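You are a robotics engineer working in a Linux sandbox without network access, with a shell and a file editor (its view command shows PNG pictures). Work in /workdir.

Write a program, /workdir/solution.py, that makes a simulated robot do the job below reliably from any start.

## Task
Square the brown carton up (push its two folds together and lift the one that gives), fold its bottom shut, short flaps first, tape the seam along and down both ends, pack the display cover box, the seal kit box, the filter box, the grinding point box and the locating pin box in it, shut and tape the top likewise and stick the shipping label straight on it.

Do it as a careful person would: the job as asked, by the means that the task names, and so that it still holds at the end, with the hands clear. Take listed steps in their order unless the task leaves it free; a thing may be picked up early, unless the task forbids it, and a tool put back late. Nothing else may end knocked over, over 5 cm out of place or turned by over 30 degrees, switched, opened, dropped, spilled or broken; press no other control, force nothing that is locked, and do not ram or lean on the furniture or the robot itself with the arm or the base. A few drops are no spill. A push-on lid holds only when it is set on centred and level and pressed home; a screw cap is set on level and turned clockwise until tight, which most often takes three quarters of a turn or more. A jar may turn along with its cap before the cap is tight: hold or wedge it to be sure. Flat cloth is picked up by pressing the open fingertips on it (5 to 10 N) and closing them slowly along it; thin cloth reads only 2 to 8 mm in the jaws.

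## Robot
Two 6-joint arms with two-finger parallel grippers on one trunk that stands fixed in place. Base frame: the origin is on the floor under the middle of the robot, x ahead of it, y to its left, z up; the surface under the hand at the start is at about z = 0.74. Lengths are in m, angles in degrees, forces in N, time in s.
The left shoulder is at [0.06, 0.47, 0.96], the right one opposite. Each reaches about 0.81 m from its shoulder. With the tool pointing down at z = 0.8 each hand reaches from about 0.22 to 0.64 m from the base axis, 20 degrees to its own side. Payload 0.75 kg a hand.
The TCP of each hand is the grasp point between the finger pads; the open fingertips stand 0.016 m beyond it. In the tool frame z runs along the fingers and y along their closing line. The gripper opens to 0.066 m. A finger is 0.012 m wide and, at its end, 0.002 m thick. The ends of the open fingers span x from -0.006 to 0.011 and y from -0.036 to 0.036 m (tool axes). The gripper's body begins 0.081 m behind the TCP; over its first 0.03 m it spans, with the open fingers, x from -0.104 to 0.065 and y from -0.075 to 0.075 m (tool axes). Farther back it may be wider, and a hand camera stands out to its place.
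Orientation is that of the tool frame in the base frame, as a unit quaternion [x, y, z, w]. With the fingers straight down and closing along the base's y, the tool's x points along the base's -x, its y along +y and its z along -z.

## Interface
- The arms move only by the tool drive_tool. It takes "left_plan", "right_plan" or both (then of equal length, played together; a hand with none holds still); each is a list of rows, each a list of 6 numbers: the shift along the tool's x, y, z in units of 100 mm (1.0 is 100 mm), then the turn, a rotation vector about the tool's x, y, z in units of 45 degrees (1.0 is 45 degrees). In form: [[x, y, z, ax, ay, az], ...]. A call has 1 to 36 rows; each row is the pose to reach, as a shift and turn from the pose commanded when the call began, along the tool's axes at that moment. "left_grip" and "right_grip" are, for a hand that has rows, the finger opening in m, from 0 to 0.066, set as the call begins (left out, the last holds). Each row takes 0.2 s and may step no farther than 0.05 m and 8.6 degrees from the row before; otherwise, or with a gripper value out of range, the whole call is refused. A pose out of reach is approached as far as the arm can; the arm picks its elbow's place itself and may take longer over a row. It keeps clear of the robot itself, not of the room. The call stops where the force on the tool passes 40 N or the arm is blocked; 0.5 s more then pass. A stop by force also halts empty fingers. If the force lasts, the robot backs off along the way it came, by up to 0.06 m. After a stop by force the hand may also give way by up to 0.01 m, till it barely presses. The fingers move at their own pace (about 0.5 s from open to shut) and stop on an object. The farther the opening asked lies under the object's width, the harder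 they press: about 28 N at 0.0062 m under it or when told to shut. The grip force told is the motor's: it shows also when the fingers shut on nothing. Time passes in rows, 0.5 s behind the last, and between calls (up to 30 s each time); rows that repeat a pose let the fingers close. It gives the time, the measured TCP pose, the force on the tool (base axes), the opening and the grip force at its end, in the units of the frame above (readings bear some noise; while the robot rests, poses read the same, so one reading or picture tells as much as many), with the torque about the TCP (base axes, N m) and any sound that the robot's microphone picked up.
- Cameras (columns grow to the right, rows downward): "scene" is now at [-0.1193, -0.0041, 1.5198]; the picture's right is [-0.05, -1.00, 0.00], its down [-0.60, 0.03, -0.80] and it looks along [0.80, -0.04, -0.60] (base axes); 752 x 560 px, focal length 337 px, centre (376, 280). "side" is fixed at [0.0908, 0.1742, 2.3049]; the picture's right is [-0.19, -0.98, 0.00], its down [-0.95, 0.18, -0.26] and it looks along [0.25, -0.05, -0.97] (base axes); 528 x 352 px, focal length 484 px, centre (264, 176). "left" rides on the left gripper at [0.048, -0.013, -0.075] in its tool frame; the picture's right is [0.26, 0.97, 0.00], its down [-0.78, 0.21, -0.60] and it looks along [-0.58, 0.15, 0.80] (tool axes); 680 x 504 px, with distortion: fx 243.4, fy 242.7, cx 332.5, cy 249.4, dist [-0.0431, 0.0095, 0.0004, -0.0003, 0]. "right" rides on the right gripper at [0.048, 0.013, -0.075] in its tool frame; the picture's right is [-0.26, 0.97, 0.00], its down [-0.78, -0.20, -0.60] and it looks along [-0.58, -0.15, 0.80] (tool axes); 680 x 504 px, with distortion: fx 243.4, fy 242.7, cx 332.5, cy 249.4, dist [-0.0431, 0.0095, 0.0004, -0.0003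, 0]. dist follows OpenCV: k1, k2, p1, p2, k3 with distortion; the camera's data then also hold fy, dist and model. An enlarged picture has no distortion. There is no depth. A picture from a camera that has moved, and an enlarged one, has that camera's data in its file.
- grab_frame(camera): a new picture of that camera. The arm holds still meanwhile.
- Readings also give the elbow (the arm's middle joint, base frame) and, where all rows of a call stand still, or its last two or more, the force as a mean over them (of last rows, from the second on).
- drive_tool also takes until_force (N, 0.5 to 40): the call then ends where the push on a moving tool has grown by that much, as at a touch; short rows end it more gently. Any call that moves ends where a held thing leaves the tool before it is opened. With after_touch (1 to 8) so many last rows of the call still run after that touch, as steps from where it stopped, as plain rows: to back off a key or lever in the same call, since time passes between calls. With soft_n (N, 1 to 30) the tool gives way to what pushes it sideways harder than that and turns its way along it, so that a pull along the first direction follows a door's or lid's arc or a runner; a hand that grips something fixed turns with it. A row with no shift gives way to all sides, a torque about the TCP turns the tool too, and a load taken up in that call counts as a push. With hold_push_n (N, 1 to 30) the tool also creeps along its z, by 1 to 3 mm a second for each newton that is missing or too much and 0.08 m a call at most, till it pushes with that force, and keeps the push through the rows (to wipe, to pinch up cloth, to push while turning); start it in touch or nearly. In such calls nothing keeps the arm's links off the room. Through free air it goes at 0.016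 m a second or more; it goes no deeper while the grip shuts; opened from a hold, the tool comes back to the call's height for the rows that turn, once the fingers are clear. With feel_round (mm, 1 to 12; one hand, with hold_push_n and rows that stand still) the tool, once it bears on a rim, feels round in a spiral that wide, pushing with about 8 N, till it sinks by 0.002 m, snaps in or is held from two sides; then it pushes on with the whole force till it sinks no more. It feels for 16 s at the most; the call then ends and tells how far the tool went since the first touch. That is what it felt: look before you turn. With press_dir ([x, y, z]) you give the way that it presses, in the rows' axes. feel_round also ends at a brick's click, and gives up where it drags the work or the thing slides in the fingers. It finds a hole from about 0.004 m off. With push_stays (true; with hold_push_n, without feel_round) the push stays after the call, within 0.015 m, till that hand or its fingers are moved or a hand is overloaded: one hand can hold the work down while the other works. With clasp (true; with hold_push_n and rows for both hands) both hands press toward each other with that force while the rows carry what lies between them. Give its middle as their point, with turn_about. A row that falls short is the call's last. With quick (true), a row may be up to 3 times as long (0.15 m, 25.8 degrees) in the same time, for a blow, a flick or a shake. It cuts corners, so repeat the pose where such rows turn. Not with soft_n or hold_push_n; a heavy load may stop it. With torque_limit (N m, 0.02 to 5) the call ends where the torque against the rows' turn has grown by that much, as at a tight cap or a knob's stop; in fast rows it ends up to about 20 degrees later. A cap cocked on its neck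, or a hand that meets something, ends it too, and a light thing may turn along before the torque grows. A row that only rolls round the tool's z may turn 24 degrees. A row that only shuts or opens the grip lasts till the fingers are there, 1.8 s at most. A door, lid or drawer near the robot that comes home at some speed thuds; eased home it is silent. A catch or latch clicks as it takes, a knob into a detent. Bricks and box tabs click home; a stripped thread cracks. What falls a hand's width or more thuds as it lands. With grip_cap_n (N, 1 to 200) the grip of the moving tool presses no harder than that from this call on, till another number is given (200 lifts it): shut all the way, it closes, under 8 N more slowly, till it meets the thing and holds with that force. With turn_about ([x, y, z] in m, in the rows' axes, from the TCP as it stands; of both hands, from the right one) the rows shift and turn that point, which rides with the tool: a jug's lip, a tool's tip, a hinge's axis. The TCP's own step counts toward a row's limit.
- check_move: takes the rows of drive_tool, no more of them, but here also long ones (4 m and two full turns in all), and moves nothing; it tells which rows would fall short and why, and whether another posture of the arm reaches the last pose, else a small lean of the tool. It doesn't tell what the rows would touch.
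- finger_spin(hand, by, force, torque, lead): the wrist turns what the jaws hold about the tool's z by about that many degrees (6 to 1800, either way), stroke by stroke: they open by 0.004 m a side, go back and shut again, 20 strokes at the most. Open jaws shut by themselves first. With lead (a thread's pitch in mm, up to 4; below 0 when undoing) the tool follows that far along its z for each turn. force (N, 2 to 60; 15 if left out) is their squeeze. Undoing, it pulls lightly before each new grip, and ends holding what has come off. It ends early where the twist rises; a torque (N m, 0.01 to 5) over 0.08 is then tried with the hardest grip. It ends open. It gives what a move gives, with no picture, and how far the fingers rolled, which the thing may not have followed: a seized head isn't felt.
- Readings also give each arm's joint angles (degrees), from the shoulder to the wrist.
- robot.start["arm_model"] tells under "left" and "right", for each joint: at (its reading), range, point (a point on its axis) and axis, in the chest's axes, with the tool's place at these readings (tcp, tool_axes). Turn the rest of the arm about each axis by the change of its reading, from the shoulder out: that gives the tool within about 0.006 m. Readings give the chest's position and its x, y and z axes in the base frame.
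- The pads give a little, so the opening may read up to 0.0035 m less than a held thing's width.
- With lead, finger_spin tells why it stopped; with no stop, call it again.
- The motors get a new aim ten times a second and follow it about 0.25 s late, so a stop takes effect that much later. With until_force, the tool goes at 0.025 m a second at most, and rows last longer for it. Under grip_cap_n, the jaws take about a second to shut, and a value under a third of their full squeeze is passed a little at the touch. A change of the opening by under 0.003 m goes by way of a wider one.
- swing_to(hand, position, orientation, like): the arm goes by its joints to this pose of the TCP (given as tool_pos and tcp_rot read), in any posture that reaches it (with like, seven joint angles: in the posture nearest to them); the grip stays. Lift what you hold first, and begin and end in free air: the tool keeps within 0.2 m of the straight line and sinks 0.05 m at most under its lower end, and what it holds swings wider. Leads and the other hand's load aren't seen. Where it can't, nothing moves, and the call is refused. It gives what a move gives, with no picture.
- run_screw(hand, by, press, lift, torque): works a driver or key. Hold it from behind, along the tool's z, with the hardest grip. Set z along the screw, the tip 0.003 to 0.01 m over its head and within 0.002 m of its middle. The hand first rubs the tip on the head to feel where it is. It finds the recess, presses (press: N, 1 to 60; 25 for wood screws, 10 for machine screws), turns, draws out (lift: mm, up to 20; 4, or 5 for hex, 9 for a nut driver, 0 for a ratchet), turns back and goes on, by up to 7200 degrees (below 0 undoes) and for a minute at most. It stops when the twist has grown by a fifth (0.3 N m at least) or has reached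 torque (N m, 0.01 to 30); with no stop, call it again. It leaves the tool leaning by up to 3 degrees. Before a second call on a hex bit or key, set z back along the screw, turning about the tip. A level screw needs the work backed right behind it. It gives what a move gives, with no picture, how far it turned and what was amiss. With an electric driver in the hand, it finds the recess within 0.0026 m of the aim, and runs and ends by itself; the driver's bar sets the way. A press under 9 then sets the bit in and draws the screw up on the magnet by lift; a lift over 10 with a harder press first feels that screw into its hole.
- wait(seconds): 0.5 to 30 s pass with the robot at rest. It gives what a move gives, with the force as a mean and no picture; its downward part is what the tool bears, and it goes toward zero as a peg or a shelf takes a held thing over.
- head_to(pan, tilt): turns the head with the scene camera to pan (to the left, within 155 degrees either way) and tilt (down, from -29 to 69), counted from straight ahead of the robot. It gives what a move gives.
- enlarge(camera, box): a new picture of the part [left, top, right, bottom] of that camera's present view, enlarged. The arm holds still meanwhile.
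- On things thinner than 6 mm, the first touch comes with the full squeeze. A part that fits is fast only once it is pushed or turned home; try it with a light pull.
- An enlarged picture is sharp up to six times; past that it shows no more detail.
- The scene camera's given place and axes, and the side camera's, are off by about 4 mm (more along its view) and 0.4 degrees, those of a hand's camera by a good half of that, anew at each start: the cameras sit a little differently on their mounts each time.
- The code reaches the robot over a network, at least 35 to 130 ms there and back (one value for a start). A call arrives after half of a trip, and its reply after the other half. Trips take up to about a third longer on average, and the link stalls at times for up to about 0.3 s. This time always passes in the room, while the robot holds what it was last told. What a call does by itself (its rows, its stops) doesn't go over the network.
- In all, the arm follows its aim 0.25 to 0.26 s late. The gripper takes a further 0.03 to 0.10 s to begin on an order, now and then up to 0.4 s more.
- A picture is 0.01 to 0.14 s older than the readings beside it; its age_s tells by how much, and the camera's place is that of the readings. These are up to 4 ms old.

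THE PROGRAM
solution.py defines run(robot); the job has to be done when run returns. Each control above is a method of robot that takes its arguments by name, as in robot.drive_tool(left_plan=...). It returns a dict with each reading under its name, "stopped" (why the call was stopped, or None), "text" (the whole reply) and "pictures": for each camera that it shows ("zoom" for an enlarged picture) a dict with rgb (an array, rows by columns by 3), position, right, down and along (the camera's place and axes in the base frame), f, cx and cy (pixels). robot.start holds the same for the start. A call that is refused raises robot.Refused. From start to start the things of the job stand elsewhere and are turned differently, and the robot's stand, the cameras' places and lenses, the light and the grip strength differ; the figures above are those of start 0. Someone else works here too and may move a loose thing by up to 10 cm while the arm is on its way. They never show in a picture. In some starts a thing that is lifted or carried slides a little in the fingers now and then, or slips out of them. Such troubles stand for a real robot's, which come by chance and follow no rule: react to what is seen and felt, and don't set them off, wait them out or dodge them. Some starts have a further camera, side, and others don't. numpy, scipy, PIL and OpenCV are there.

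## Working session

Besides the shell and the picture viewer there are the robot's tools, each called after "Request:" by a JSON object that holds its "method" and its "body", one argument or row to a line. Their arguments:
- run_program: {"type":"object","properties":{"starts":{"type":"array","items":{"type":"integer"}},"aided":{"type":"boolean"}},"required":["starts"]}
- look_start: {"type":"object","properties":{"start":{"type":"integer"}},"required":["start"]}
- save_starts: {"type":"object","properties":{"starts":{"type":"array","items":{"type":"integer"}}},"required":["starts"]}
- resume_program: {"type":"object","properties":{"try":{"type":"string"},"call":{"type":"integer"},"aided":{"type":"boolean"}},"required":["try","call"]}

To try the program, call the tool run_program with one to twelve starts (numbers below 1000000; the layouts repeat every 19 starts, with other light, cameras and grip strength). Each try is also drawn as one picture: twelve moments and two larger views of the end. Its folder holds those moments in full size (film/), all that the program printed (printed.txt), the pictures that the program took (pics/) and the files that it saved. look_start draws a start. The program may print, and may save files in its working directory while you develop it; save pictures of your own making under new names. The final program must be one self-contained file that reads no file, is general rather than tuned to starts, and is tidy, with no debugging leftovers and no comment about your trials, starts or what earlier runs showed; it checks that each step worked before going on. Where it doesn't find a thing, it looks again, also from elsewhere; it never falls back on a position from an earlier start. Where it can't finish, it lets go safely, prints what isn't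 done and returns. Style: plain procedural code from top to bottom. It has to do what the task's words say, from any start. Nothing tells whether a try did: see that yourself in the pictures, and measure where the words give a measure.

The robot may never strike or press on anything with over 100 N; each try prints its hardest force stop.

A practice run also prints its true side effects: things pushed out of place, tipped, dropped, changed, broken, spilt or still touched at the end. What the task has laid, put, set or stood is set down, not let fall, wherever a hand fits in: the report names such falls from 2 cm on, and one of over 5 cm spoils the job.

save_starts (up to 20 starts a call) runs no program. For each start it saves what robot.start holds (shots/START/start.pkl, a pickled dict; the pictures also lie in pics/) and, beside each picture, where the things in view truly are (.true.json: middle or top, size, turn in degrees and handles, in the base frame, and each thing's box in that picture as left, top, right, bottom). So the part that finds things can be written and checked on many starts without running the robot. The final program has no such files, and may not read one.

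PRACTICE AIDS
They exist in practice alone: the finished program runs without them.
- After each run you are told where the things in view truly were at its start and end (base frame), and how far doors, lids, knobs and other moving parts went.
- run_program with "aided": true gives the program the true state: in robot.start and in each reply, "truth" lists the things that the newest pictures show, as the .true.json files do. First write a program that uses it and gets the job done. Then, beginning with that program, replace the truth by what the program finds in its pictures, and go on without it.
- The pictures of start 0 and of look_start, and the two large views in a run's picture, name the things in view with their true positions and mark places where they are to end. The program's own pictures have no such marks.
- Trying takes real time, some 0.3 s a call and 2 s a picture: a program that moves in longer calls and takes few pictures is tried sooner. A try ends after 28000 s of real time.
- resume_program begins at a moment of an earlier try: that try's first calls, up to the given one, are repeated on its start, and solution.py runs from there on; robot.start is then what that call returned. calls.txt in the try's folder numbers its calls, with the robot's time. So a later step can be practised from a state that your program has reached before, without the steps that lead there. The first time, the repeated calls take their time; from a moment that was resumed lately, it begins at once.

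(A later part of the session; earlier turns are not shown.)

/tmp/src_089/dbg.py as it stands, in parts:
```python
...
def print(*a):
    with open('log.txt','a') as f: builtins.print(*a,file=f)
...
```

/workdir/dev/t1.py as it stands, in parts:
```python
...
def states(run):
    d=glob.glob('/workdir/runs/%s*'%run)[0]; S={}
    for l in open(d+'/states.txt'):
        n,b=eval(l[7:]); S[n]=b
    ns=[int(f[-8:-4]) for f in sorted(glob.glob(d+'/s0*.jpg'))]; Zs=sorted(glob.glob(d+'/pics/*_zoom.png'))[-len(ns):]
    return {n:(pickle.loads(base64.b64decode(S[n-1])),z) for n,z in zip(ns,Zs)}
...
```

```bash
cd /workdir; cat src/c_things.py src/e_flaps.py src/z_run.py src/d_turn.py
```

```text
# ---------------------------------------------------------------- the loose things

# name: paint, size, hand, place in the carton (along, across), and whether it lies on the first box
BOXES = {
    "display cover box": ("white", vec(0.110, 0.058, 0.024), "left", (0.0, 0.0), False),
    "seal kit box": ("green", vec(0.050, 0.050, 0.025), "left", (0.068, 0.015), False),
    "filter box": ("yellow", vec(0.060, 0.036, 0.036), "left", (0.0, 0.033), True),
    "grinding point box": ("red", vec(0.055, 0.045, 0.022), "left", (-0.068, 0.015), False),
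    "locating pin box": ("blue", vec(0.055, 0.040, 0.028), "right", (0.0, -0.034), True),
}
LABEL, FEEDER_TOP = vec(0.114, 0.076, 0.0005), 0.815


def block_shape(size, floor):
    """Parameters: the middle and the heading."""
    def shape(rows):
        x, y, yaw = rows.T[..., None]
        u, v, w = size[0] / 2 * levels(yaw), size[1] / 2 * levels(yaw + 90), size[2] / 2 * Z + 0 * x
        middle = x * X + y * Y + floor * Z + w
        return outlined([panel(middle + w, u, v)] + [panel(middle + side * out, across, w) for out, across in ((u, v), (v, u))
                                                     for side in (-1, 1) if size[2] > 0.01])
    return shape


def find_block(paint, size, floor, picture):
    """Place and heading of a block, from a picture of the table and a closer look; or None."""
    found = []
    for _, place, along in blocks_in(picture, paint, size, floor)[:3]:
        near = look_at(place + floor * Z, 0.12)
        for _, spot, along in blocks_in(near, paint, size, floor):
            if np.linalg.norm(spot - place) < 0.04:
                row, merit = fit(near, edge_field(near), block_shape(size, floor), (*spot[:2], heading(along)),
                                 (0.02, 0.02, 14), rows=100, rounds=14)
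                note('block', paint, row, round(merit, 2)); sketch(near, block_shape(size, floor), row)
                found.append((merit, vec(*row[:2], 0), level(row[2])))
                break
        if found and found[-1][0] > 0.42:
            break
    best = max(found, key=lambda each: each[0], default=None)
    return best[1:] if best and best[0] > 0.28 else None


def find_box(name, picture=None):
    return find_block(*BOXES[name][:2], TABLE, picture or overview())


def find_label(picture=None):
    found = find_block("white", LABEL, FEEDER_TOP, picture or overview())
    return found and (found[0], found[1] * np.sign(found[1][0]))


def find_gun(picture=None):
    """The middle of the lying gun's handle and the way to its roller, or None."""
    picture = picture or overview()
    reds = [on_plane(picture, pixels, GUN_HEIGHT + 0.02) for pixels in blobs(ndimage.binary_opening(painted(picture, "red")), 30)]
    reds = [(points.mean(axis=0) * (1, 1, 0), sorted(cv2.minAreaRect(np.float32(points[:, :2]))[1])) for points in reds]
    for hub in (middle for middle, sides in reds if 0.055 < sides[0] and sides[1] < 0.095 and on_table(middle)):
        for handle in (middle for middle, sides in reds if sides[1] > 0.09 and 0.08 < np.linalg.norm(middle - hub) < 0.17):
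            yaw = heading(hub - handle) - heading(ROLL)
            lying = gun_at(picture, hub - rot(Z, yaw) @ ROLL + GUN_HEIGHT * Z, rot(Z, yaw), ROLL)
            found = match(lying, (hub + handle) / 2 + TABLE * Z, 0.17, np.zeros(6), (0.015, 0.015, 0, 0, 0, 12), 0.2, carton=False)
            if found is not None:
                return hub + found[:3] - rot(Z, yaw + found[5]) @ ROLL, level(yaw + found[5])
    return None


def survey():
    picture = overview()
    state["things"] = {name: find_box(name, picture) or search(name, lambda: find_box(name)) for name in BOXES}
    state["things"]["label"] = find_label(picture) or search("label", find_label)
    state["things"]["gun"] = state["gun's place"] = find_gun(picture) or search("tape gun", find_gun)


def block(centre, along, length, width, top):
    """Something that stands on the table, for the hand to keep clear of."""
    return centre[:2], np.array([along[:2], np.cross(Z, along)[:2]]), vec(length, width) / 2, top


def obstacles(but=None):
    blocks = []
    for name, (place, along) in state["things"].items():
        if name == "label" and but != name:
            blocks.append(block(place + 0.02 * along, along, 0.15, 0.12, FEEDER_TOP))
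        elif name == "gun":
            blocks += [block(place + rot(Z, heading(along)) @ vec(0.155, 0.012, 0), along, 0.17, 0.125, TABLE + 0.06),
                       block(place, along, 0.13, 0.024, TABLE + 0.047)]
        elif name != but:
            blocks.append(block(place, along, *BOXES[name][1] + TABLE * Z))
    return blocks


def hull(width):
    """Points on the hand in the tool frame, with the fingers that far apart."""
    points = []
    for back in np.linspace(0, 0.09, 7):
        for x in (-min(0.006 + 0.36 * back, 0.026), min(0.011 + 0.46 * back, 0.034)):
            points += [(x, side * (width / 2 + min(0.003 + 0.3 * back, 0.022)), back) for side in (-1, 1)]
    points += [(x, y, back) for x in (-0.028, 0.028) for y in np.linspace(-0.075, 0.075, 7) for back in (0.097, 0.125)]
    points += [(x, y, back) for y in (-0.024, 0.024)
               for x, back in ((-0.065, 0.105), (-0.085, 0.1), (-0.104, 0.113), (-0.1, 0.15), (0.05, 0.08), (0.065, 0.09),
                               (0.06, 0.12), (0.04, 0.16), (0.04, 0.22), (-0.04, 0.22))]
    return np.array(points) * vec(1, 1, -1) + TIP[2] * Z


def clearance(target, points, blocks):
    points = target[0] + points @ target[1].T
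    least = points[:, 2].min() - TABLE + 0.02
    for centre, axes, half, top in blocks:
        out = np.column_stack([abs((points[:, :2] - centre) @ axes.T) - half, points[:, 2] - top])
        least = min(least, (np.linalg.norm(np.maximum(out, 0), axis=1) + np.minimum(out.max(axis=1), 0)).min())
    return least


def feasible(hand, target):
    q = inverse(hand, target)
    return wrist_reach(hand, target) < REACH and (q > JOINT_LOW + 8).all() and (q < JOINT_HIGH - 8).all() and q[4] > 12


# ---------------------------------------------------------------- flaps
# A flap's angle is 0 upright, 90 shut, and below 0 opened outward.

SHORT_FLAP_FORCE, LONG_FLAP_FORCE = 3.0, 5.5        # what the creases resist with, at the fingertips


def flap_point(hinge, out, angle, radius, clearance):
    """A point at radius along a flap, by clearance off its outer face."""
    return hinge + radius * (cos(angle) * Z - sin(angle) * out) + clearance * (cos(angle) * out + sin(angle) * Z)


def leaning(out, tilt, line):
    """Fingers down, closing along line, with the wrist tilted toward out."""
    return rot(np.cross(Z, out), tilt) @ frame(-Z, line)


def on_flaps(middle, out, half, angle, radius, clearance, tilts, force=0.0, swerve=(0, 0)):
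    """Both hands' shut fingertips at two opposite flaps; out points to the left hand's, middle lies between the hinges."""
    poses = {}
    for hand, tilt, turn in zip(HANDS, np.broadcast_to(tilts, 2), swerve):
        outward = SIDE[hand] * out
        hinge = middle + outward * (half - CARD / 2)
        way = rot(Z, turn) @ outward
        axes = leaning(way, tilt, easy_line(hand, hinge, way))
        push = -force * (cos(angle) * outward + sin(angle) * Z)
        poses[hand] = within_reach(hand, tip_at(flap_point(hinge, outward, angle, radius, clearance), axes, push))
    return poses


def raised(poses, by):
    return {hand: within_reach(hand, shifted(target, by * Z)) for hand, target in poses.items()}


def come_down(poses, height, left_grip=0.0, right_grip=0.0):
    for hand in HANDS:
        swing(hand, raised(poses, height)[hand])
    move_both([poses], left_grip=left_grip, right_grip=right_grip)
    settle(*HANDS)


def fold_short_flaps(centre, along, top, tilts):
    """Bend both far in, so that they spring back to about level."""
    middle = centre + (top - 1.5 * CARD) * Z

    def at(angle, clearance=0.004, force=SHORT_FLAP_FORCE):
        tilt = [np.interp(angle, [0, 60, 155], [start, start - 5, 8]) for start in tilts]
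        return on_flaps(middle + np.interp(angle, [0, 60, 100], [0.004, 0.006, 0.002]) * Z, -along, LENGTH / 2, angle,
                        np.interp(angle, [60, 90, 155], [0.05, 0.047, 0.044]), clearance, tilt, force)

    come_down(at(0, 0.035, 0), 0.07)
    move_both([at(0, force=0), at(20), at(40)], step=0.012)
    settle(*HANDS)
    move_both([at(60), at(80)], step=0.012)
    settle(*HANDS)
    move_both([at(angle) for angle in (100, 115, 130, 145, 158)], step=0.012); see('155')
    wait(15)
    move_both([at(angle, force=0) for angle in (130, 100, 70)] + [raised(at(70, force=0), 0.1)])


def spread_long_flaps(centre, along):
    middle = centre + (TABLE + HEIGHT - CARD / 2) * Z

    def at(angle, clearance=-0.006):
        return on_flaps(middle, np.cross(Z, along), WIDTH / 2, angle, 0.055, clearance, np.interp(angle, [-60, 0], [15, 32]))

    come_down(at(0, -0.035), 0.08)
    move_both([at(angle) for angle in range(0, -121, -15)], step=0.015)
    wait(3)
    move_both([at(angle) for angle in (-90, -60, -40)] + [raised(at(-40), 0.1)])


def fold_long_flaps(centre, along, top, start):
    """Shut both from the angle start, and leave the left hand pressing on both. Returns whether both gave way."""
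    across = np.cross(Z, along)
    middle = centre + (top - CARD / 2) * Z

    def at(angle, force=LONG_FLAP_FORCE, radius=None):
        radius = radius or np.interp(angle, (-60, 0, 45, 90), (0.055, 0.064, 0.062, 0.052))
        return on_flaps(middle, across, WIDTH / 2, angle, radius, 0.0055, 45, force, (10, 40))

    come_down(at(start - 33, 0, 0.09 if start else 0.076), 0.09)
    move_both([at(start, 0)] + [at(angle) for angle in range(start + 15, 91, 15)] + [at(90, 8)], step=0.015)
    see('90')
    if max(fingertip(hand)[2] for hand in HANDS) > top + 0.022:
        return False
    axes, point = aim(heading(along) - 35, 63), centre + top * Z - 0.075 * along
    move(left=shifted(at(90)["left"], 0.014 * Z), right=at(90, 14)["right"], step=0.008)
    move(left=tip_at(point + 0.025 * across + 0.018 * Z, axes), step=0.015)
    move(left=[tip_at(point + 0.016 * Z, axes), tip_at(point + 0.003 * Z, axes, -14 * Z)], left_grip=0.066, step=0.008)
    move(right=[shifted(at(90)["right"], 0.03 * Z), shifted(at(90)["right"], 0.1 * Z - 0.1 * Y)])
    park("right")
    return True


# ---------------------------------------------------------------- the job

def shut_short_flaps(tilts, long_flaps):
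    for _ in range(3):
        fold_short_flaps(*state["carton"], top_height(), tilts)
        park()
        if min(find_carton((85, 85, long_flaps, long_flaps))[:2]) > 68:
            return
    raise Trouble("the short flaps do not stay down")


def shut_long_flaps(start):
    place = state["carton"]
    for _ in range(3):
        if fold_long_flaps(*state["carton"], top_height(), start) and match_carton(SHUT, 2):
            return
        move_both([raised({hand: measured(hand) for hand in HANDS}, 0.09)])
        park()
        if abs(find_carton((85, 85, 20, 10), leeway=45)[3]) < 12:
            turn_by_flap(*place)
    raise Trouble("the long flaps do not go down")


def shut_bottom():
    stand_bottom_up(); mark('stood')
    shut_short_flaps((45, 45), 0); mark('short')
    turn_by_flap(work_place(-0.03), level(WORK_HEADING))
    find_carton((85, 85, 0, 0))
    shut_long_flaps(0)


def pack():
    turn_over(work_place(0.01), level(WORK_HEADING)); mark('over')
    spread_long_flaps(*state["carton"])
    park()
    if max(find_carton((0, 0, SPREAD, SPREAD))[2:]) > SPREAD + 20:
        raise Trouble("the long flaps do not stay open")
    mark('spread')
    pack_boxes()


def shut_top():
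    find_carton((0, 0, SPREAD, SPREAD))
    shut_short_flaps((35, 15), SPREAD); mark('short')
    shut_long_flaps(SPREAD)


def let_go():
    """Lay the gun down if it is held, and take the hands out of the way."""
    if state["right"]["load"] and holds_gun():
        shift("right", 0.08 * Z)
        put_gun_back()
    for hand in HANDS:
        state[hand].update(contact=TIP, load=None)
        forget_command(hand)
        move(**{hand: over(hand, wanted(hand), 1.0)})
    park()


STEPS = (("finding the things", get_ready), ("squaring up", square_up), ("shutting the bottom", shut_bottom),
         ("taping the bottom", tape_seam), ("packing", pack), ("shutting the top", shut_top),
         ("taping the top", tape_seam), ("labelling", stick_label))


def run(robot):
    begin(robot)
    for done, (name, step) in enumerate(STEPS):
        try:
            step(); mark(name); cart()
        except (Trouble, robot.Refused) as trouble:
            print(f"Stopped: {trouble}. Not done: {', '.join(name for name, _ in STEPS[done:])}.")
            try:
                let_go()
            except (Trouble, robot.Refused):
                print("The hands could not be taken away.")
            return


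# ---------------------------------------------------------------- turning the carton between both hands

CLAMP_OPENING = 0.03
TUBE_FORCE, CLAMP_FORCE = 9, 10         # while both ends are open, a hard clamp would skew the carton


def clamp(centre, across, half, line, lift, force=0.0, gap=0.0):
    """Both hands' open fingertips on opposite walls, set in a row along line, wrists raised by lift."""
    poses = {}
    for hand in HANDS:
        inward = -SIDE[hand] * across
        axes = frame(inward, SIDE[hand] * line)
        axes = axes @ rot(Y, lift)
        lead = max(edge * axes[:, 0] @ inward for edge in (-0.004, 0.004))
        poses[hand] = tip_at(centre - inward * (half + lead + gap), axes, force * inward)
    return poses


def take_between(hold, force):
    """Come down on both sides and close in; hold gives the poses for a force and a gap."""
    apart = hold(0, 0.025)
    for hand in HANDS:
        swing(hand, shifted(apart[hand], 0.1 * Z))
    move_both([apart], left_grip=CLAMP_OPENING, right_grip=CLAMP_OPENING)
    move_both([hold(0, 0.008)], step=0.01)
    for _ in range(2):
        settle(*HANDS, tolerance=0.0012)
    move_both([hold(0, 0), hold(force, 0)], step=0.008)


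def release_between(hold):
    move_both([hold(0, 0), hold(0, 0.03)], step=0.01)
    move_both([{hand: shifted(wanted(hand), 0.14 * Z + 0.04 * SIDE[hand] * Y) for hand in HANDS}])


def work_place(y):
    """Where the carton is taped: as near as the table's edge allows."""
    return vec(np.clip(table_edge(y) + 0.105, 0.38, 0.44), y, 0)


def stand_bottom_up():
    """From lying on a long wall to standing on its open top flaps."""
    def hold(place, along, angle, force, gap=0.0):
        turn = rot(-along, angle)
        poses = clamp(place, -along, LENGTH / 2, turn @ np.cross(Z, along), 30 * cos(angle), force, gap)
        return {hand: shifted(target, SIDE[hand] * left_higher / 2 * turn @ Z, target[2]) for hand, target in poses.items()}

    goal, off_middle, left_higher = work_place(0), 0.005, -0.002
    for _ in range(4):
        middle, along = state["carton"]
        start = middle + (TABLE + WIDTH / 2) * Z - off_middle * np.cross(Z, along)
        take_between(lambda force, gap: hold(start, along, 0, force, gap), TUBE_FORCE); see('clamped')
        found = find_lying_carton(middle, along)
        if found and abs(found[2] - 90.5) < 5:
            break
        release_between(lambda force, gap: hold(start, along, 0, force, gap)); note('SKEWED')
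        left_higher += 0.004 * np.sign(found[2] - 90) if found else 0
        see_to_square()
    else:
        raise Trouble("the carton skews between the hands")
    end = goal + (TABLE + LONG_FLAP + HEIGHT / 2 + off_middle) * Z
    move_both([hold(start + 0.04 * Z, along, 0, TUBE_FORCE)]
              + [hold(end + 0.05 * Z, -Y, angle, TUBE_FORCE) for angle in range(0, 91, 10)], step=0.02); see('turned')
    move_both([hold(end - 0.003 * Z, -Y, 90, TUBE_FORCE)], step=0.008)
    release_between(lambda force, gap: hold(end - 0.003 * Z, -Y, 90, force, gap))
    state.update({"bottom up": True, "carton": (goal, -Y)})
    find_carton((0, 0, 0, 0)); cart()


def turn_by_flap(goal, goal_along):
    """Slide the carton round by its upright right flap."""
    centre, along = state["carton"]
    across = np.cross(Z, along)
    start = tip_at(centre - (WIDTH - CARD) / 2 * across + (top_height() + 0.035) * Z, rot(across, 15) @ frame(-Z, across))
    swing("right", shifted(start, 0.08 * Z))
    move(right=start, right_grip=0.045)
    settle("right")
    grip("right", 0)
    turn = wrap(heading(goal_along) - heading(along))
    move(right=[turned(start, centre, rot(Z, share * turn), share * (goal - centre)) for share in np.linspace(0, 1, 9)[1:]], step=0.02, turn=5)
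    settle("right"); rep('yawed', 'right')
    grip("right", 0.045)
    shift("right", 0.08 * Z)
    state["carton"] = goal, goal_along


def turn_over(goal, goal_along):
    """From standing on its open top flaps to standing on its taped bottom."""
    def hold(place, along, angle, force, gap=0.0):
        across = np.cross(Z, along)
        return clamp(place, across, WIDTH / 2, rot(across, 20 - angle) @ -along, -30 * cos(angle), force, gap)

    (centre, along), off_middle = state["carton"], 0.018
    start, end = centre + (TABLE + LONG_FLAP + HEIGHT / 2 - off_middle) * Z, goal + (TABLE + HEIGHT / 2 + off_middle) * Z
    air = (centre + goal) / 2 + (TABLE + 0.19) * Z
    take_between(lambda force, gap: hold(start, along, 0, force, gap), CLAMP_FORCE); see('clamped')
    move_both([hold(start + 0.04 * Z, along, 0, CLAMP_FORCE)]
              + [hold(air, level(-5), angle, CLAMP_FORCE) for angle in range(0, 181, 10)]
              + [hold(end + 0.03 * Z, goal_along, 180, CLAMP_FORCE)], step=0.02); see('over')
    move_both([hold(end - 0.003 * Z, goal_along, 180, CLAMP_FORCE)], step=0.006)
    release_between(lambda force, gap: hold(end - 0.003 * Z, goal_along, 180, force, gap))
    state.update({"bottom up": False, "carton": (goal, goal_along)})
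    find_carton((0, 0, 0, 0)); cart()
```

```bash
cd /workdir; cat src/dbg.py; cat tl.sh mk.sh; ls runs | tail -15
```

```text
# ================================================================ DEV
import builtins, pickle, base64, json
np.set_printoptions(precision=4, suppress=True, linewidth=200)
A=vec
def print(*a):
    with open('log.txt','a') as f: builtins.print(*a,file=f)
RESUMES=[]
DEV={'n':0,'truth':None}
def _dump():
    st={k:v for k,v in state.items() if k not in('robot',)}
    st['readings']={k:v for k,v in state['readings'].items() if k not in('truth','text','arm_model')}
    st['readings']={k:v for k,v in st['readings'].items() if 'times' not in k}
    with open('states.txt','a') as f: f.write('RESUME=(%d,%r)\n'%(DEV['n'],base64.b64encode(pickle.dumps(st)).decode()))
_call=call
def call(name,**kw):
    _dump(); r=_call(name,**kw); DEV['n']+=1
    if r.get('truth') is not None and r.get('pictures'): DEV['truth']=r['truth']
    if r.get('stopped'): print('STOP',DEV['n'],name,r['stopped'])
    if 'out of reach' in r['text'] or 'stopped in row' in r['text']: print('  SHORT',DEV['n'],[l for l in r['text'].split('\n') if 'out of reach' in l or 'stopped in row' in l])
    h=[l for l in r['text'].split('\n') if l.startswith('heard')]
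    if h and 'rip' not in h[0]: print('  ',DEV['n'],h[0])
    return r
_begin=begin
def begin(robot):
    _begin(robot); DEV['truth']=robot.start.get('truth')
    if RESUMES:
        ss=[(n,pickle.loads(base64.b64decode(b))) for n,b in RESUMES]
        DEV['n'],st=min(ss,key=lambda s:sum(np.linalg.norm(np.subtract(s[1]['readings'][k],robot.start[k])) for k in('left_tool_pos','right_tool_pos','time')))
        if 'cmd' in st:
            state['readings']={**st['last'],**state['readings']}
            for h in HANDS: state[h]['command']=pose(*st['cmd'][h])
            state['view']=st.get('view')
        else: state.update(st)
        state['picture size']={'left':(680,504),'right':(680,504),'scene':(752,560)}
def mark(name): _dump(); print('MARK',name,DEV['n'],'t',state['readings']['time'])
def thing(n):
    for t in DEV['truth'] or []:
        if t['name']==n: return t
def dproject(pic,P):
    d=np.asarray(P,float)-pic['position']
    return np.stack([pic['cx']+pic['f']*(d@pic['right'])/(d@pic['along']),pic['cy']+pic['f']*(d@pic['down'])/(d@pic['along'])],-1)
def dzoom(P,rad):
    return look_at(np.asarray(P),rad)
    pic=state['view']; c=dproject(pic,P); h=pic['f']*rad/((np.asarray(P)-pic['position'])@pic['along'])
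    H,W=560,752
    box=[max(0,c[0]-h*W/H),max(0,c[1]-h),min(W,c[0]+h*W/H),min(H,c[1]+h)]
    return call('enlarge',camera='scene',box=[int(round(v)) for v in box])['pictures']['zoom']
def cart(tag=''):
    o={}
    for t in DEV['truth'] or []:
        n=t['name']
        if n=='brown carton': o['C']=(t['centre'],t['yaw'],t['tilt'])
        elif n.startswith('brown carton') and 'now' in t: o[''.join(w[0] for w in n.split()[2:]).replace('f','F',1) if n.split()[2]=='front' else ''.join(w[0] for w in n.split()[2:])]=t['now']
    print(tag,' '.join('%s=%s'%kv for kv in sorted(o.items())))
def rep(tag='',hands=HANDS):
    for h in ([hands] if isinstance(hands,str) else hands):
        p,R,_=measured(h); c,C,_=wanted(h)
        print(tag,h[0],'tip',fingertip(h).round(3),'err',((p-c)*1000).round(),'rot',np.degrees(Rotation.from_matrix(R@C.T).as_rotvec()).round(1),'F',felt(h).round(),'w',opening(h),'q',joint_angles(h).round(0))
def see(t="",C=(0.42,0.0,0.87),r=0.2): rep(t); dzoom(A(*C),r); cart()
def tbox():
    t=thing('brown carton inside'); return A(*t['top'][:2],0.0),-level(t['yaw'])

def gun_true(tag=''):
    g=thing('red tape gun'); p,R,_=measured('right')
    if g is None: print(tag,'no gun'); return
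    if 'handles' not in g: print(tag,g); return
    h=A(*g['handles'][0]); d=A(*g['centre'])-h; v=-R[:,1]
    for i in range(3):
        u=unit(d-0.017*v); v=unit(v-u*(u@v))
    G=np.column_stack([u,v,np.cross(u,v)])
    print(tag,'roller',(h+G@ROLLER).round(3),'u',u.round(2),'yaw',g['yaw'],'tilt',g['tilt'],'gam',np.degrees(np.arctan2(-R[:,2]@G[:,2],R[:,2]@u)).round(1),'g',(G.T@(p-h)).round(3),'pry',np.degrees(np.arcsin(-u@R[:,1])).round(1),'w',opening('right'))
    return h,G
def gunframe(t,al):
    u=-(cos(al)*t+sin(al)*Z); w=np.cross(Z,t); return np.column_stack([u,np.cross(w,u),w])
def gun_set(r,G):
    state['gun']=(r,G); state['right'].update(contact=r,load=(4.5,r+G@(A(0.12,0.005,0)-ROLLER)))
def gun_cal(tag='cal'):
    h,G=gun_true(tag); p,R,_=measured('right'); gun_set(R.T@(h+G@ROLLER-p),R.T@G)
def gun_tool(Pr,t,al,push=NO_PUSH):
    r,G=state['gun']; R=gunframe(t,al)@G.T; return pose(Pr-R@r,R,push)
def tcarton():
    f=thing('brown carton'); l=level(f['yaw']); w=np.cross(Z,l); c=A(*f['centre'])
    o=[A(*t['centre']) for t in DEV['truth'] if t['name'].startswith('brown carton') and 'centre' in t]
    w=w*np.sign(w@(np.mean(o,0)-c)); b=thing('brown carton back wall')
    c=(c+A(*b['centre']))/2 if b else c+0.077*w
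    return c*[1,1,0],(l if l[0]<0 else -l)
def glook(tag,C,t,P=None,r=0.19):
    dzoom(roller_place()*0.7+0.3*C+0.04*Z,r); o=gun_true(tag); w=np.cross(Z,t)
    if o: d=o[0]+o[1]@ROLLER-C; print('   s %.3f lat %.3f z %.3f'%(d@t,d@w,d[2]),'al %.0f'%np.degrees(np.arctan2(-o[1][2,0],-o[1][:,0]@t)),'F',felt('right'),'err',((measured('right')[0]-wanted('right')[0])*1000).round())
def roller_read():
    p,R,_=measured('right'); return p+R@state['gun'][0]

def note(*a): print(*a)
SK={'n':0}
def sketch(pic,shape,p):
    im=pic['rgb'].copy(); e,q=shape(np.array([p],float)); P=spread_along(e[0],16); v=in_sight(pic['position'],P,q[0])
    for u in project(pic,P[v]): cv2.circle(im,(int(u[0]-0.5),int(u[1]-0.5)),1,(0,255,255),-1)
    cv2.putText(im,str(DEV['n']),(5,30),0,1,(255,255,255),2); cv2.imwrite('s%04d.jpg'%DEV['n'],im[:,:,::-1])
def true_gun():
    "handle and axes from the truth: u from centre-handle, w from the tilt"
    g=thing('red tape gun')
    if not g or 'handles' not in g: return None
    h=A(*g['handles'][0]); d=A(*g['centre'])-h; G0=measured('right')[1]@state['gun'][0]
    def res(r):
        G=Rotation.from_rotvec(r,degrees=True).as_matrix()@G0
        return np.r_[(G@A(0.093,0.017,0)-d)/0.0007,(np.degrees(np.arccos(np.clip(G[2,2],-1,1)))-g['tilt'])/0.4,wrap(heading(G[:,0])-g['yaw'])*np.hypot(*G[:2,0])/0.4,r/30]
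    r=optimize.least_squares(res,np.zeros(3)).x
    return h,Rotation.from_rotvec(r,degrees=True).as_matrix()@G0
def gstate(tag,top,run):
    def desc(P,G):
        w=np.cross(Z,run); d=P-top
        return '%.0f %.0f %.0f r%.0f y%.0f n%.0f'%(1000*d@run,1000*d@w,1000*d[2],np.degrees(np.arctan2(-G[2,0],-G[:,0]@run)),np.degrees(np.arcsin(G[:,2]@run)),np.degrees(np.arcsin(G[2,2])))
    t=true_gun(); R=measured('right')[1]; G=state['gun'][0]
    print('G',tag,desc(roller_place(),R@G),'|',t and desc(t[0]+t[1]@ROLLER,t[1]),'| tw%.0f dr%.0f'%(np.degrees(np.arctan2(G[0,1],-G[1,1])),np.degrees(np.arctan2(G[2,0],-G[2,2]))))

def glk():
    C,al=state['carton']; top=C+top_height()*Z; pic=look_at(roller_place()+0.03*Z,0.17); cv2.imwrite('s%04d.jpg'%DEV['n'],pic['rgb'][:,:,::-1]); gstate('*',top,-al)

def glook2():
    C,al=state['carton']; pic=look_at(C+0.82*Z,0.17); cv2.imwrite('s%04d.jpg'%DEV['n'],pic['rgb'][:,:,::-1]); cart('     ')
    t=thing('brown carton inside')
    for n in BOXES:
        b=thing(n)
        if b and t:
            d=A(*b['centre'])-A(*t['top']); a=level(t['yaw']); a=a*np.sign(a[0])
            if np.hypot(*d[:2])<0.14: print('     ',n,'%.0f %.0f z%.0f'%(1000*d@a,1000*d@np.cross(Z,a),1000*(b['centre'][2]-TABLE)),'yaw',wrap(b['yaw']-t['yaw'],90),'tilt',b.get('tilt'))

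def lk(tag,hold,hand='left',r=0.12):
    pic=look_at(tip_of(hold)+0.03*hold[1][:,2]+0.02*Z,r); cv2.imwrite('s%04d.jpg'%DEV['n'],pic['rgb'][:,:,::-1]); rep(tag,hand)
    t=thing('shipping label'); print('    L',t and {k:v for k,v in t.items() if k not in('name','box','size')})
    pic=call('grab_frame',camera=hand)['pictures'][hand]; cv2.imwrite('s%04d.jpg'%DEV['n'],pic['rgb'][:,:,::-1])
def lk2(tag):
    C,al=state['carton']; pic=look_at(C+0.85*Z+0.03*np.cross(Z,al),0.13); cv2.imwrite('s%04d.jpg'%DEV['n'],pic['rgb'][:,:,::-1]); rep(tag)
    t=thing('shipping label')
    if t: d=A(*t['centre'])-C; print('    L %.0f %.0f'%(1000*d@al,1000*d@np.cross(Z,al)),{k:v for k,v in t.items() if k not in('name','box','size')})
#!/bin/bash
# compact tape log
awk '/^gun/{m=$NF; next} /^  at/{if(l)print l; l=$0; next} /^G/{sub(/^G/,""); l=l " " m $0; next} {if(l)print l; l=""; print}' $1/log.txt | cut -c1-${2:-170}
# mk.sh [run call]...
cd /workdir
: > /tmp/res.txt
while [ -n "$1" ]; do grep -m1 "^RESUME=($2," /workdir/runs/$1/states.txt | sed 's/^RESUME=\(.*\)$/RESUMES.append(\1)/' >> /tmp/res.txt; shift; shift; done
wc -l < /tmp/res.txt
cat src/[a-z]_*.py src/dbg.py /tmp/res.txt dev/e.py > solution.py; python3 -m py_compile solution.py 2>&1 | cut -c1-200
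086_start9
087_start17
088_start17
089_start41
089_start43
089_start44
089_start47
089_start48
089_start50
089_start51
089_start52
089_start53
089_start54
089_start55
089_start56
```

```bash
cd /workdir; ./tl.sh runs/089_start44 150 | awk '/MARK shutting the bottom/{p=1} p' | head -90; echo ======; ./tl.sh runs/089_start48 150 | awk '/MARK shutting the bottom/{p=1} p' | head -50
```

```text
MARK shutting the bottom 145 t 204.4
 C=([0.346, -0.106, 0.866], -27.0, 90) Fbf=89.2 bbf=90.3 btf=-2.3 bw=92.2 lbf=90.1 ltf=-0.0 lw=87.8 rbf=90.2
match [-0.0032  0.0012  0.      0.      0.      5.4438] 0.454
hub off [0.008 0.123]
STOP 154 drive_tool stopped in row 4 (right hand): the held thing left the tool; the commanded pose is now the measured one
  SHORT 154 ['stopped in row 4 (right hand): the held thing left the tool; the commanded pose is now the measured one']
MARK gun 156 t 226.4
 0.17 h -148 -2 30 r90 y-0 n-3 | -142 99 80 r93 y-4 n42 | tw0 dr45 0.06 s -148 -2 30 r90 y-0 n-3 | -141 98 80 r94 y-4 n42 | tw0 dr45
  at -145 -27 -> -146 -19 
  at -171 -19 -> -171 -14 
  at -171 100 -> -170 109 
STRIP FAILED
match [  0.3886  -0.0396 -26.6395  -0.9828  89.917   89.9382  89.7347  89.429 ] 0.241
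TAPED False
MARK taped 165 t 244.4
match [-0.003   0.0017  0.      0.      0.      5.642 ] 0.452
match [-0.003   0.0017  0.      0.      0.      5.6382] 0.454
hub off [0.008 0.123]
MARK gun 183 t 282.2
 0.4 h -160 -11 21 r87 y-0 n-3 | -144 -8 27 r92 y6 n-4 | tw-2 dr46 0.43 s -156 -9 22 r89 y2 n-4 | -144 -8 27 r92 y6 n-4 | tw1 dr47
  at -145 -27 -> -145 -23  0.41 h -146 -1 -23 r90 y0 n-2 | -134 4 -18 r93 y-0 n-2 | tw1 dr47
  at -126 -27 -> -109 -30 rip 0.41 h -125 -4 -34 r86 y-1 n-2 | -113 1 -30 r89 y-0 n-1 | tw-3 dr47
  at -126 -27 -> -109 -31  0.41 h -113 -2 -32 r90 y-1 n-1 | -103 1 -27 r93 y1 n-1 | tw-5 dr46
  at -126 -34 -> -109 -37  0.4 h -110 -4 -38 r91 y-0 n-1 | -99 3 -32 r94 y-3 n-1 | tw-5 dr46
  at -126 -40 -> -105 -42  0.4 h -105 -5 -42 r92 y-0 n-2 | -94 2 -37 r94 y-3 n-1 | tw-5 dr46
  at -126 -46 -> -104 -48 rip 0.4 h -104 -4 -48 r92 y-0 n-1 | -92 1 -41 r95 y-1 n-1 | tw-5 dr46
  at -126 -27 -> -101 -30 rip
  at -126 -5 -> -100 -8  0.39 h -100 -4 -8 r92 y-1 n-2 | -89 2 -2 r95 y-1 n-1 | tw-5 dr46
  at -126 -2 -> -112 -4  0.38 h -99 -5 -3 r93 y0 n-3 | -87 5 3 r96 y-3 n-2 | tw-1 dr47
  at -126 13 -> -111 10  0.42 h -109 -2 11 r90 y-1 n-1 | -97 4 16 r93 y-1 n-1 | tw-1 dr47
match [  0.3636  -0.025  -28.3654   1.01    90.1127  89.9929  89.7958  89.2535] 0.195
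  at -95 16 -> -113 14  0.43 h -116 4 13 r86 y1 n-1 | -102 10 18 r89 y-1 n-1 | tw-2 dr47 0.41 s -116 4 14 r85 y0 n-1 | -103 10 18 r89 y-2 n-1 | tw-3 d
  at -90 12 -> -110 5  0.42 h -110 8 5 r83 y1 n-1 | -97 8 9 r86 y3 n-1 | tw-3 dr47
  at -70 12 -> -99 6  0.42 h -109 11 6 r70 y1 n-0 | -94 14 8 r74 y-0 n0 | tw-5 dr46
  at -45 12 -> -79 3  0.38 h -92 28 7 r69 y-5 n6 | -76 32 8 r73 y-5 n6 | tw-13 dr42
  at -92 7 -> -100 9 
   218 heard: snap
  at -92 100 -> -93 99 snap
STRIP FAILED
match [  0.3386  -0.0038 -29.0366  -3.7826  89.9818  90.0178  89.8697  90.3309] 0.089
match [  0.3227  -0.0185 -37.204    3.438   90.0503  89.9941  89.4921  89.2876] 0.211
TAPED False
MARK taped 221 t 322.4
match [-0.003   0.0019  0.      0.      0.      5.5586] 0.452
match [-0.0029  0.0018  0.      0.      0.      5.4585] 0.452
hub off [0.008 0.123]
STOP 238 drive_tool stopped in row 4 (right hand): the held thing left the tool; the commanded pose is now the measured one
  SHORT 238 ['stopped in row 4 (right hand): the held thing left the tool; the commanded pose is now the measured one']
MARK gun 240 t 360.7
 0.17 h -146 -2 30 r90 y-0 n-3 | -141 65 56 r93 y2 n31 | tw0 dr45 0.05 s -146 -2 30 r90 y-0 n-3 | -141 67 58 r93 y-0 n31 | tw0 dr45
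  at -145 -27 -> -146 -19 
  at -171 -19 -> -172 -13 
  at -171 100 -> -171 106 
STRIP FAILED
match [  0.3224  -0.019  -37.3858   3.086   90.0316  90.0417  88.9005  89.3499] 0.198
TAPED False
MARK taped 249 t 377.9
match [-0.0024  0.0016  0.      0.      0.      5.3748] 0.456
match [-0.0025  0.0016  0.      0.      0.      5.3743] 0.457
hub off [0.008 0.123]
STOP 265 drive_tool stopped in row 4 (right hand): the held thing left the tool; the commanded pose is now the measured one
  SHORT 265 ['stopped in row 4 (right hand): the held thing left the tool; the commanded pose is now the measured one']
MARK gun 267 t 413.8
 0.15 h -149 -2 29 r89 y-0 n-3 | -143 51 52 r92 y-3 n25 | tw0 dr45 0.07 s -149 -2 29 r89 y-0 n-3 | -143 41 48 r93 y6 n24 | tw0 dr45
  at -145 -27 -> -146 -22 
  at -171 -22 -> -171 -19 
  at -171 100 -> -170 103 
STRIP FAILED
match [  0.322   -0.0194 -37.2765   3.192   89.9561  89.9871  89.4389  89.7411] 0.19
TAPED False
MARK taped 276 t 431.1
match [-0.0034  0.0015  0.      0.      0.      5.4738] 0.456
Stopped: the tape does not hold. Not done: taping the bottom, packing, shutting the top, taping the top, labelling.
======
MARK shutting the bottom 141 t 200.1
 C=([0.348, -0.105, 0.866], -27.0, 90) Fbf=90.0 bbf=90.3 btf=-2.7 bw=92.3 lbf=90.3 ltf=-0.0 lw=87.7 rbf=90.4
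match [-0.003   0.0014  0.      0.      0.      6.1282] 0.463
hub off [0.009 0.121]
MARK gun 152 t 218.3
 0.39 h -147 -8 20 r90 y2 n-4 | -131 -9 28 r94 y5 n-4 | tw-2 dr47 0.47 s -145 -11 22 r90 y5 n-4 | -131 -9 28 r94 y5 n-4 | tw0 dr48
  at -145 -27 -> -141 -18  0.39 h -140 -3 -18 r90 y-1 n-2 | -128 4 -13 r93 y-4 n-2 | tw0 dr47
  at -126 -27 -> -109 -33 rip 0.39 h -133 -1 -38 r85 y-2 n-1 | -120 6 -33 r88 y-5 n-0 | tw-7 dr47
  at -126 -27 -> -118 -35  0.36 h -136 17 -37 r86 y-9 n3 | -120 23 -32 r90 y-10 n4 | tw-16 dr42
  at -126 -34 -> -132 -41  0.38 h -134 10 -41 r90 y-1 n0 | -119 14 -35 r94 y-2 n1 | tw-17 dr41
  at -126 -40 -> -134 -46  0.38 h -134 3 -46 r90 y1 n-2 | -120 7 -40 r94 y1 n-1 | tw-17 dr41
  at -126 -46 -> -133 -50 rip 0.38 h -134 2 -49 r90 y1 n-2 | -119 6 -43 r94 y0 n-1 | tw-17 dr41
  at -126 -27 -> -134 -31 rip
  at -126 -5 -> -134 -12 rip 0.38 h -134 4 -11 r90 y1 n-1 | -120 8 -5 r94 y0 n-1 | tw-17 dr41
  at -126 -2 -> -134 -7  0.38 h -134 1 -7 r88 y1 n-2 | -120 7 -2 r92 y-1 n-1 | tw-17 dr41
  at -126 13 -> -116 8 rip 0.35 h -86 -8 14 r98 y6 n-1 | -73 -5 21 r102 y5 n-1 | tw-6 dr42
match [  0.3889  -0.0401 -27.2884  -1.46    89.9883  90.0063  90.2966  89.8741] 0.23
  at -95 16 -> -89 13  0.38 h -88 -2 13 r89 y-0 n-2 | -74 0 18 r93 y1 n-1 | tw-6 dr42 0.46 s -84 -0 14 r90 y-1 n-1 | -74 0 18 r93 y1 n-1 | tw-6 dr42
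  at -90 12 -> -83 8 rip 0.39 h -68 10 11 r90 y4 n3 | -58 13 15 r92 y2 n3 | tw1 dr37
  at -70 12 -> -64 12  0.38 h -65 9 12 r75 y1 n1 | -55 11 14 r77 y1 n1 | tw1 dr34
  at -45 12 -> -39 12 rip 0.38 h -42 10 12 r75 y0 n1 | -30 11 14 r77 y1 n1 | tw-0 dr32
match [  0.3905  -0.0378 -27.1864  -1.9812  90.0232  90.003   90.1467  89.9606] 0.277
 C=([0.348, -0.105, 0.866], -27.0, 90) Fbf=89.9 bbf=90.3 btf=-2.0 bw=92.5 lbf=90.0 rbf=90.4 rw=87.5
MARK aside 187 t 256.1
  at -15 12 -> -11 11 rip
  at 15 12 -> 20 11 rip
  at 40 12 -> 44 11 rip
  at 65 12 -> 70 11 rip 0.38 h 70 11 12 r75 y0 n1 | 84 13 14 r78 y-0 n1 | tw-1 dr29
  at 90 12 -> 86 13 rip 0.38 h 87 7 13 r75 y-0 n-0 | 102 9 14 r78 y-1 n0 | tw-1 dr28
  at 90 12 -> 96 12 rip 0.38 h 90 5 18 r48 y-1 n0 | 104 10 12 r51 y-1 n2 | tw-3 dr25
  at 90 12 -> 93 4 rip 0.36 h 81 9 21 r25 y-1 n3 | 94 13 10 r28 y-1 n4 | tw-10 dr23
  at 106 12 -> 100 12 rip 0.34 h 94 7 21 r26 y-1 n1 | 109 11 9 r30 y-0 n3 | tw-14 dr22
  at 116 14 -> 117 15  0.36 h 168 -6 -29 r51 y6 n-8 | 184 -3 -35 r54 y5 n-6 | tw9 dr22
  at 130 10 -> 128 10  0.37 h 129 1 10 r30 y-2 n-1 | 140 5 1 r33 y-2 n1 | tw9 dr22
  at 126 -6 -> 127 -6  0.37 h 127 -0 -6 r30 y-2 n-1 | 140 4 -16 r33 y-3 n1 | tw9 dr22
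  at 126 -6 -> 121 -6  0.37 h 122 2 -7 r29 y-1 n-1 | 134 8 -17 r33 y-1 n1 | tw9 dr21
  at 126 -6 -> 117 -3  0.35 h 120 2 -7 r30 y1 n-2 | 134 6 -17 r34 y1 n-0 | tw11 dr20
  at 126 -6 -> 115 -3 rip 0.35 h 120 0 -10 r32 y-0 n-2 | 135 6 -21 r35 y-1 n1 | tw14 dr20
  at 126 -27 -> 116 -24 rip 0.36 h 121 -1 -30 r31 y-1 n-1 | 134 3 -40 r35 y-1 n1 | tw16 dr20
  at 126 -27 -> 116 -25  0.35 h 120 1 -31 r31 y-0 n-1 | 134 6 -41 r35 y-1 n2 | tw18 dr20
  at 126 -34 -> 116 -31 rip 0.36 h 118 -1 -33 r30 y-1 n-1 | 132 6 -44 r34 y-1 n2 | tw19 dr20
near wall -0.034 True
  at 126 -34 -> 117 -31 
  at 126 -34 -> 116 -29 
   221 heard: snap
  at 126 -34 -> 119 -30 snap
  at 160 -34 -> 160 -34 
  at 170 50 -> 172 52 
match [  0.3934  -0.0403 -25.1829  -2.1241  89.9574  89.994   89.8579  90.0018] 0.246
tape shows [0.21 0.21 0.22 0.24 0.25 0.27 0.28 0.28 0.29 0.31 0.31 0.37 0.35]
```

```bash
cd /workdir; cat > /tmp/st.py <<'E'
import sys,pickle,base64,numpy as np
np.set_printoptions(precision=4,suppress=True,linewidth=200)
run=sys.argv[1]; want=set(map(int,sys.argv[2:]))
seen=set()
for l in open(f'/workdir/runs/{run}/states.txt'):
    n,b=eval(l[7:])
    if n in want and n not in seen:
        seen.add(n); s=pickle.loads(base64.b64decode(b)); r=s['readings']
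        print(n,'t',r['time'],*[f"{h[0]} {np.array(r[h+'_tool_pos'])} F{np.array(r[h+'_force'])} w{r[h+'_grip_width']} ff{r[h+'_finger_force']}" for h in('left','right')])
E
python3 /tmp/st.py 089_start44 145 150 151 152 153 154 155 156 157 180 181 182 183; echo; python3 /tmp/st.py 089_start48 141 146 147 148 149 150 151 152 153; sed -n '150,158p' runs/089_start44/calls.txt | cut -c1-400
```

```text
145 t 204.4 l [0.3278 0.0053 0.9347] F[ 4.4 -0.4 16.5] w0.066 ff0.1 r [ 0.3546 -0.558   1.0168] F[ 5.2 -1.7  0.9] w0.0 ff24.1
150 t 211.9 l [0.3276 0.0052 0.9347] F[ 3.9  0.6 17.3] w0.066 ff0.1 r [ 0.4498 -0.303   0.8596] F[-2.1  0.1 -0.5] w0.055 ff0.0
151 t 211.9 l [0.3276 0.0052 0.9347] F[ 3.9  0.6 17.3] w0.066 ff0.1 r [ 0.4498 -0.303   0.8596] F[-2.1  0.1 -0.5] w0.055 ff0.0
152 t 213.3 l [0.3276 0.0052 0.9347] F[ 3.   0.3 16.4] w0.066 ff0.1 r [ 0.4499 -0.3048  0.7601] F[ 0.3 -1.   4.2] w0.055 ff0.1
153 t 219.2 l [0.3275 0.0051 0.9347] F[ 1.8  1.  17.5] w0.066 ff0.0 r [ 0.4508 -0.3057  0.7602] F[-1.5 -1.3  5.6] w0.0266 ff9.6
154 t 220.5 l [0.3275 0.0046 0.9383] F[0.1 0.8 5.1] w0.066 ff0.1 r [ 0.4579 -0.3022  0.7927] F[ 0.6 -0.5  5.5] w0.022 ff8.8
155 t 222.7 l [0.3276 0.0045 0.9388] F[-2.2  3.1  4.8] w0.066 ff0.2 r [ 0.4508 -0.302   1.0294] F[ 0.4  0.3 -7.4] w0.0216 ff32.9
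156 t 226.4 l [0.328  0.0041 0.9396] F[-1.3  2.8  4. ] w0.066 ff0.0 r [ 0.4515 -0.3021  1.0358] F[-0.2  0.8 -5.9] w0.0216 ff32.7
157 t 229.2 l [0.3282 0.0039 0.9401] F[-1.   1.9  4.2] w0.066 ff0.0 r [ 0.5552 -0.124   1.1382] F[-11.4  -4.1  -9.2] w0.0216 ff32.3
180 t 273.8 l [0.3293 0.0036 0.9424] F[-0.8  1.6  4.5] w0.066 ff0.1 r [ 0.458  -0.2993  0.7604] F[1.2 0.3 7.4] w0.0218 ff10.0
181 t 276.9 l [0.3292 0.0036 0.9424] F[-0.6  0.6  5.2] w0.066 ff0.1 r [ 0.5162 -0.2892  0.901 ] F[-9.2 -2.  -4. ] w0.0218 ff11.2
182 t 278.6 l [0.3292 0.0036 0.9424] F[-0.4  1.1  4.5] w0.066 ff0.1 r [ 0.4597 -0.2994  1.0285] F[ 1.5 -0.4 -6.7] w0.0218 ff32.9
183 t 282.2 l [0.3292 0.0036 0.9425] F[-0.4  2.1  5. ] w0.066 ff0.1 r [ 0.4597 -0.2982  1.0315] F[ 3.7  0.7 -5.7] w0.0218 ff32.8

141 t 200.1 l [0.3366 0.0141 0.9381] F[-0.2  3.8 18.2] w0.0661 ff0.0 r [ 0.357  -0.5602  1.0187] F[ 5.9 -1.   1.2] w0.0 ff15.9
146 t 206.7 l [0.3365 0.0138 0.9381] F[ 1.3  2.7 19.3] w0.0661 ff0.0 r [ 0.4125 -0.366   0.8618] F[ 0.7 -0.6  1.7] w0.0547 ff0.1
147 t 206.7 l [0.3365 0.0138 0.9381] F[ 1.3  2.7 19.3] w0.0661 ff0.0 r [ 0.4125 -0.366   0.8618] F[ 0.7 -0.6  1.7] w0.0547 ff0.1
148 t 208.1 l [0.3364 0.0137 0.9381] F[ 0.5  2.2 19.2] w0.0661 ff0.1 r [ 0.4116 -0.3658  0.7628] F[1.8 0.3 1.9] w0.0547 ff0.0
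149 t 210.3 l [0.3364 0.0136 0.938 ] F[ 1.5  3.2 19. ] w0.0661 ff0.2 r [ 0.4108 -0.3655  0.7613] F[-0.1 -0.7  2.6] w0.0228 ff12.2
150 t 213.0 l [0.3363 0.0135 0.938 ] F[ 1.   2.9 19.5] w0.0661 ff0.0 r [ 0.4682 -0.3532  0.9038] F[-7.1 -1.3 -4.6] w0.022 ff11.8
151 t 214.6 l [0.3362 0.0134 0.938 ] F[ 1.3  3.  18.8] w0.0661 ff0.1 r [ 0.4143 -0.367   1.0305] F[ 1.1 -1.1 -7.8] w0.022 ff23.2
152 t 218.3 l [0.3361 0.0133 0.938 ] F[ 1.1  3.3 18.9] w0.0661 ff0.1 r [ 0.4124 -0.3648  1.0337] F[ 0.9  0.7 -7.1] w0.022 ff22.7
153 t 221.1 l [0.3361 0.0132 0.938 ] F[ 1.   2.7 18.5] w0.0661 ff0.2 r [ 0.5531 -0.1193  1.1325] F[-11.6  -4.8  -8.7] w0.022 ff23.1
150 211.9 s drive_tool
151 212.0 s enlarge
152 213.3 s drive_tool
153 219.2 s drive_tool
154 220.5 s drive_tool
155 222.7 s drive_tool
156 226.4 s drive_tool
157 229.2 s drive_tool
158 229.3 s enlarge
```

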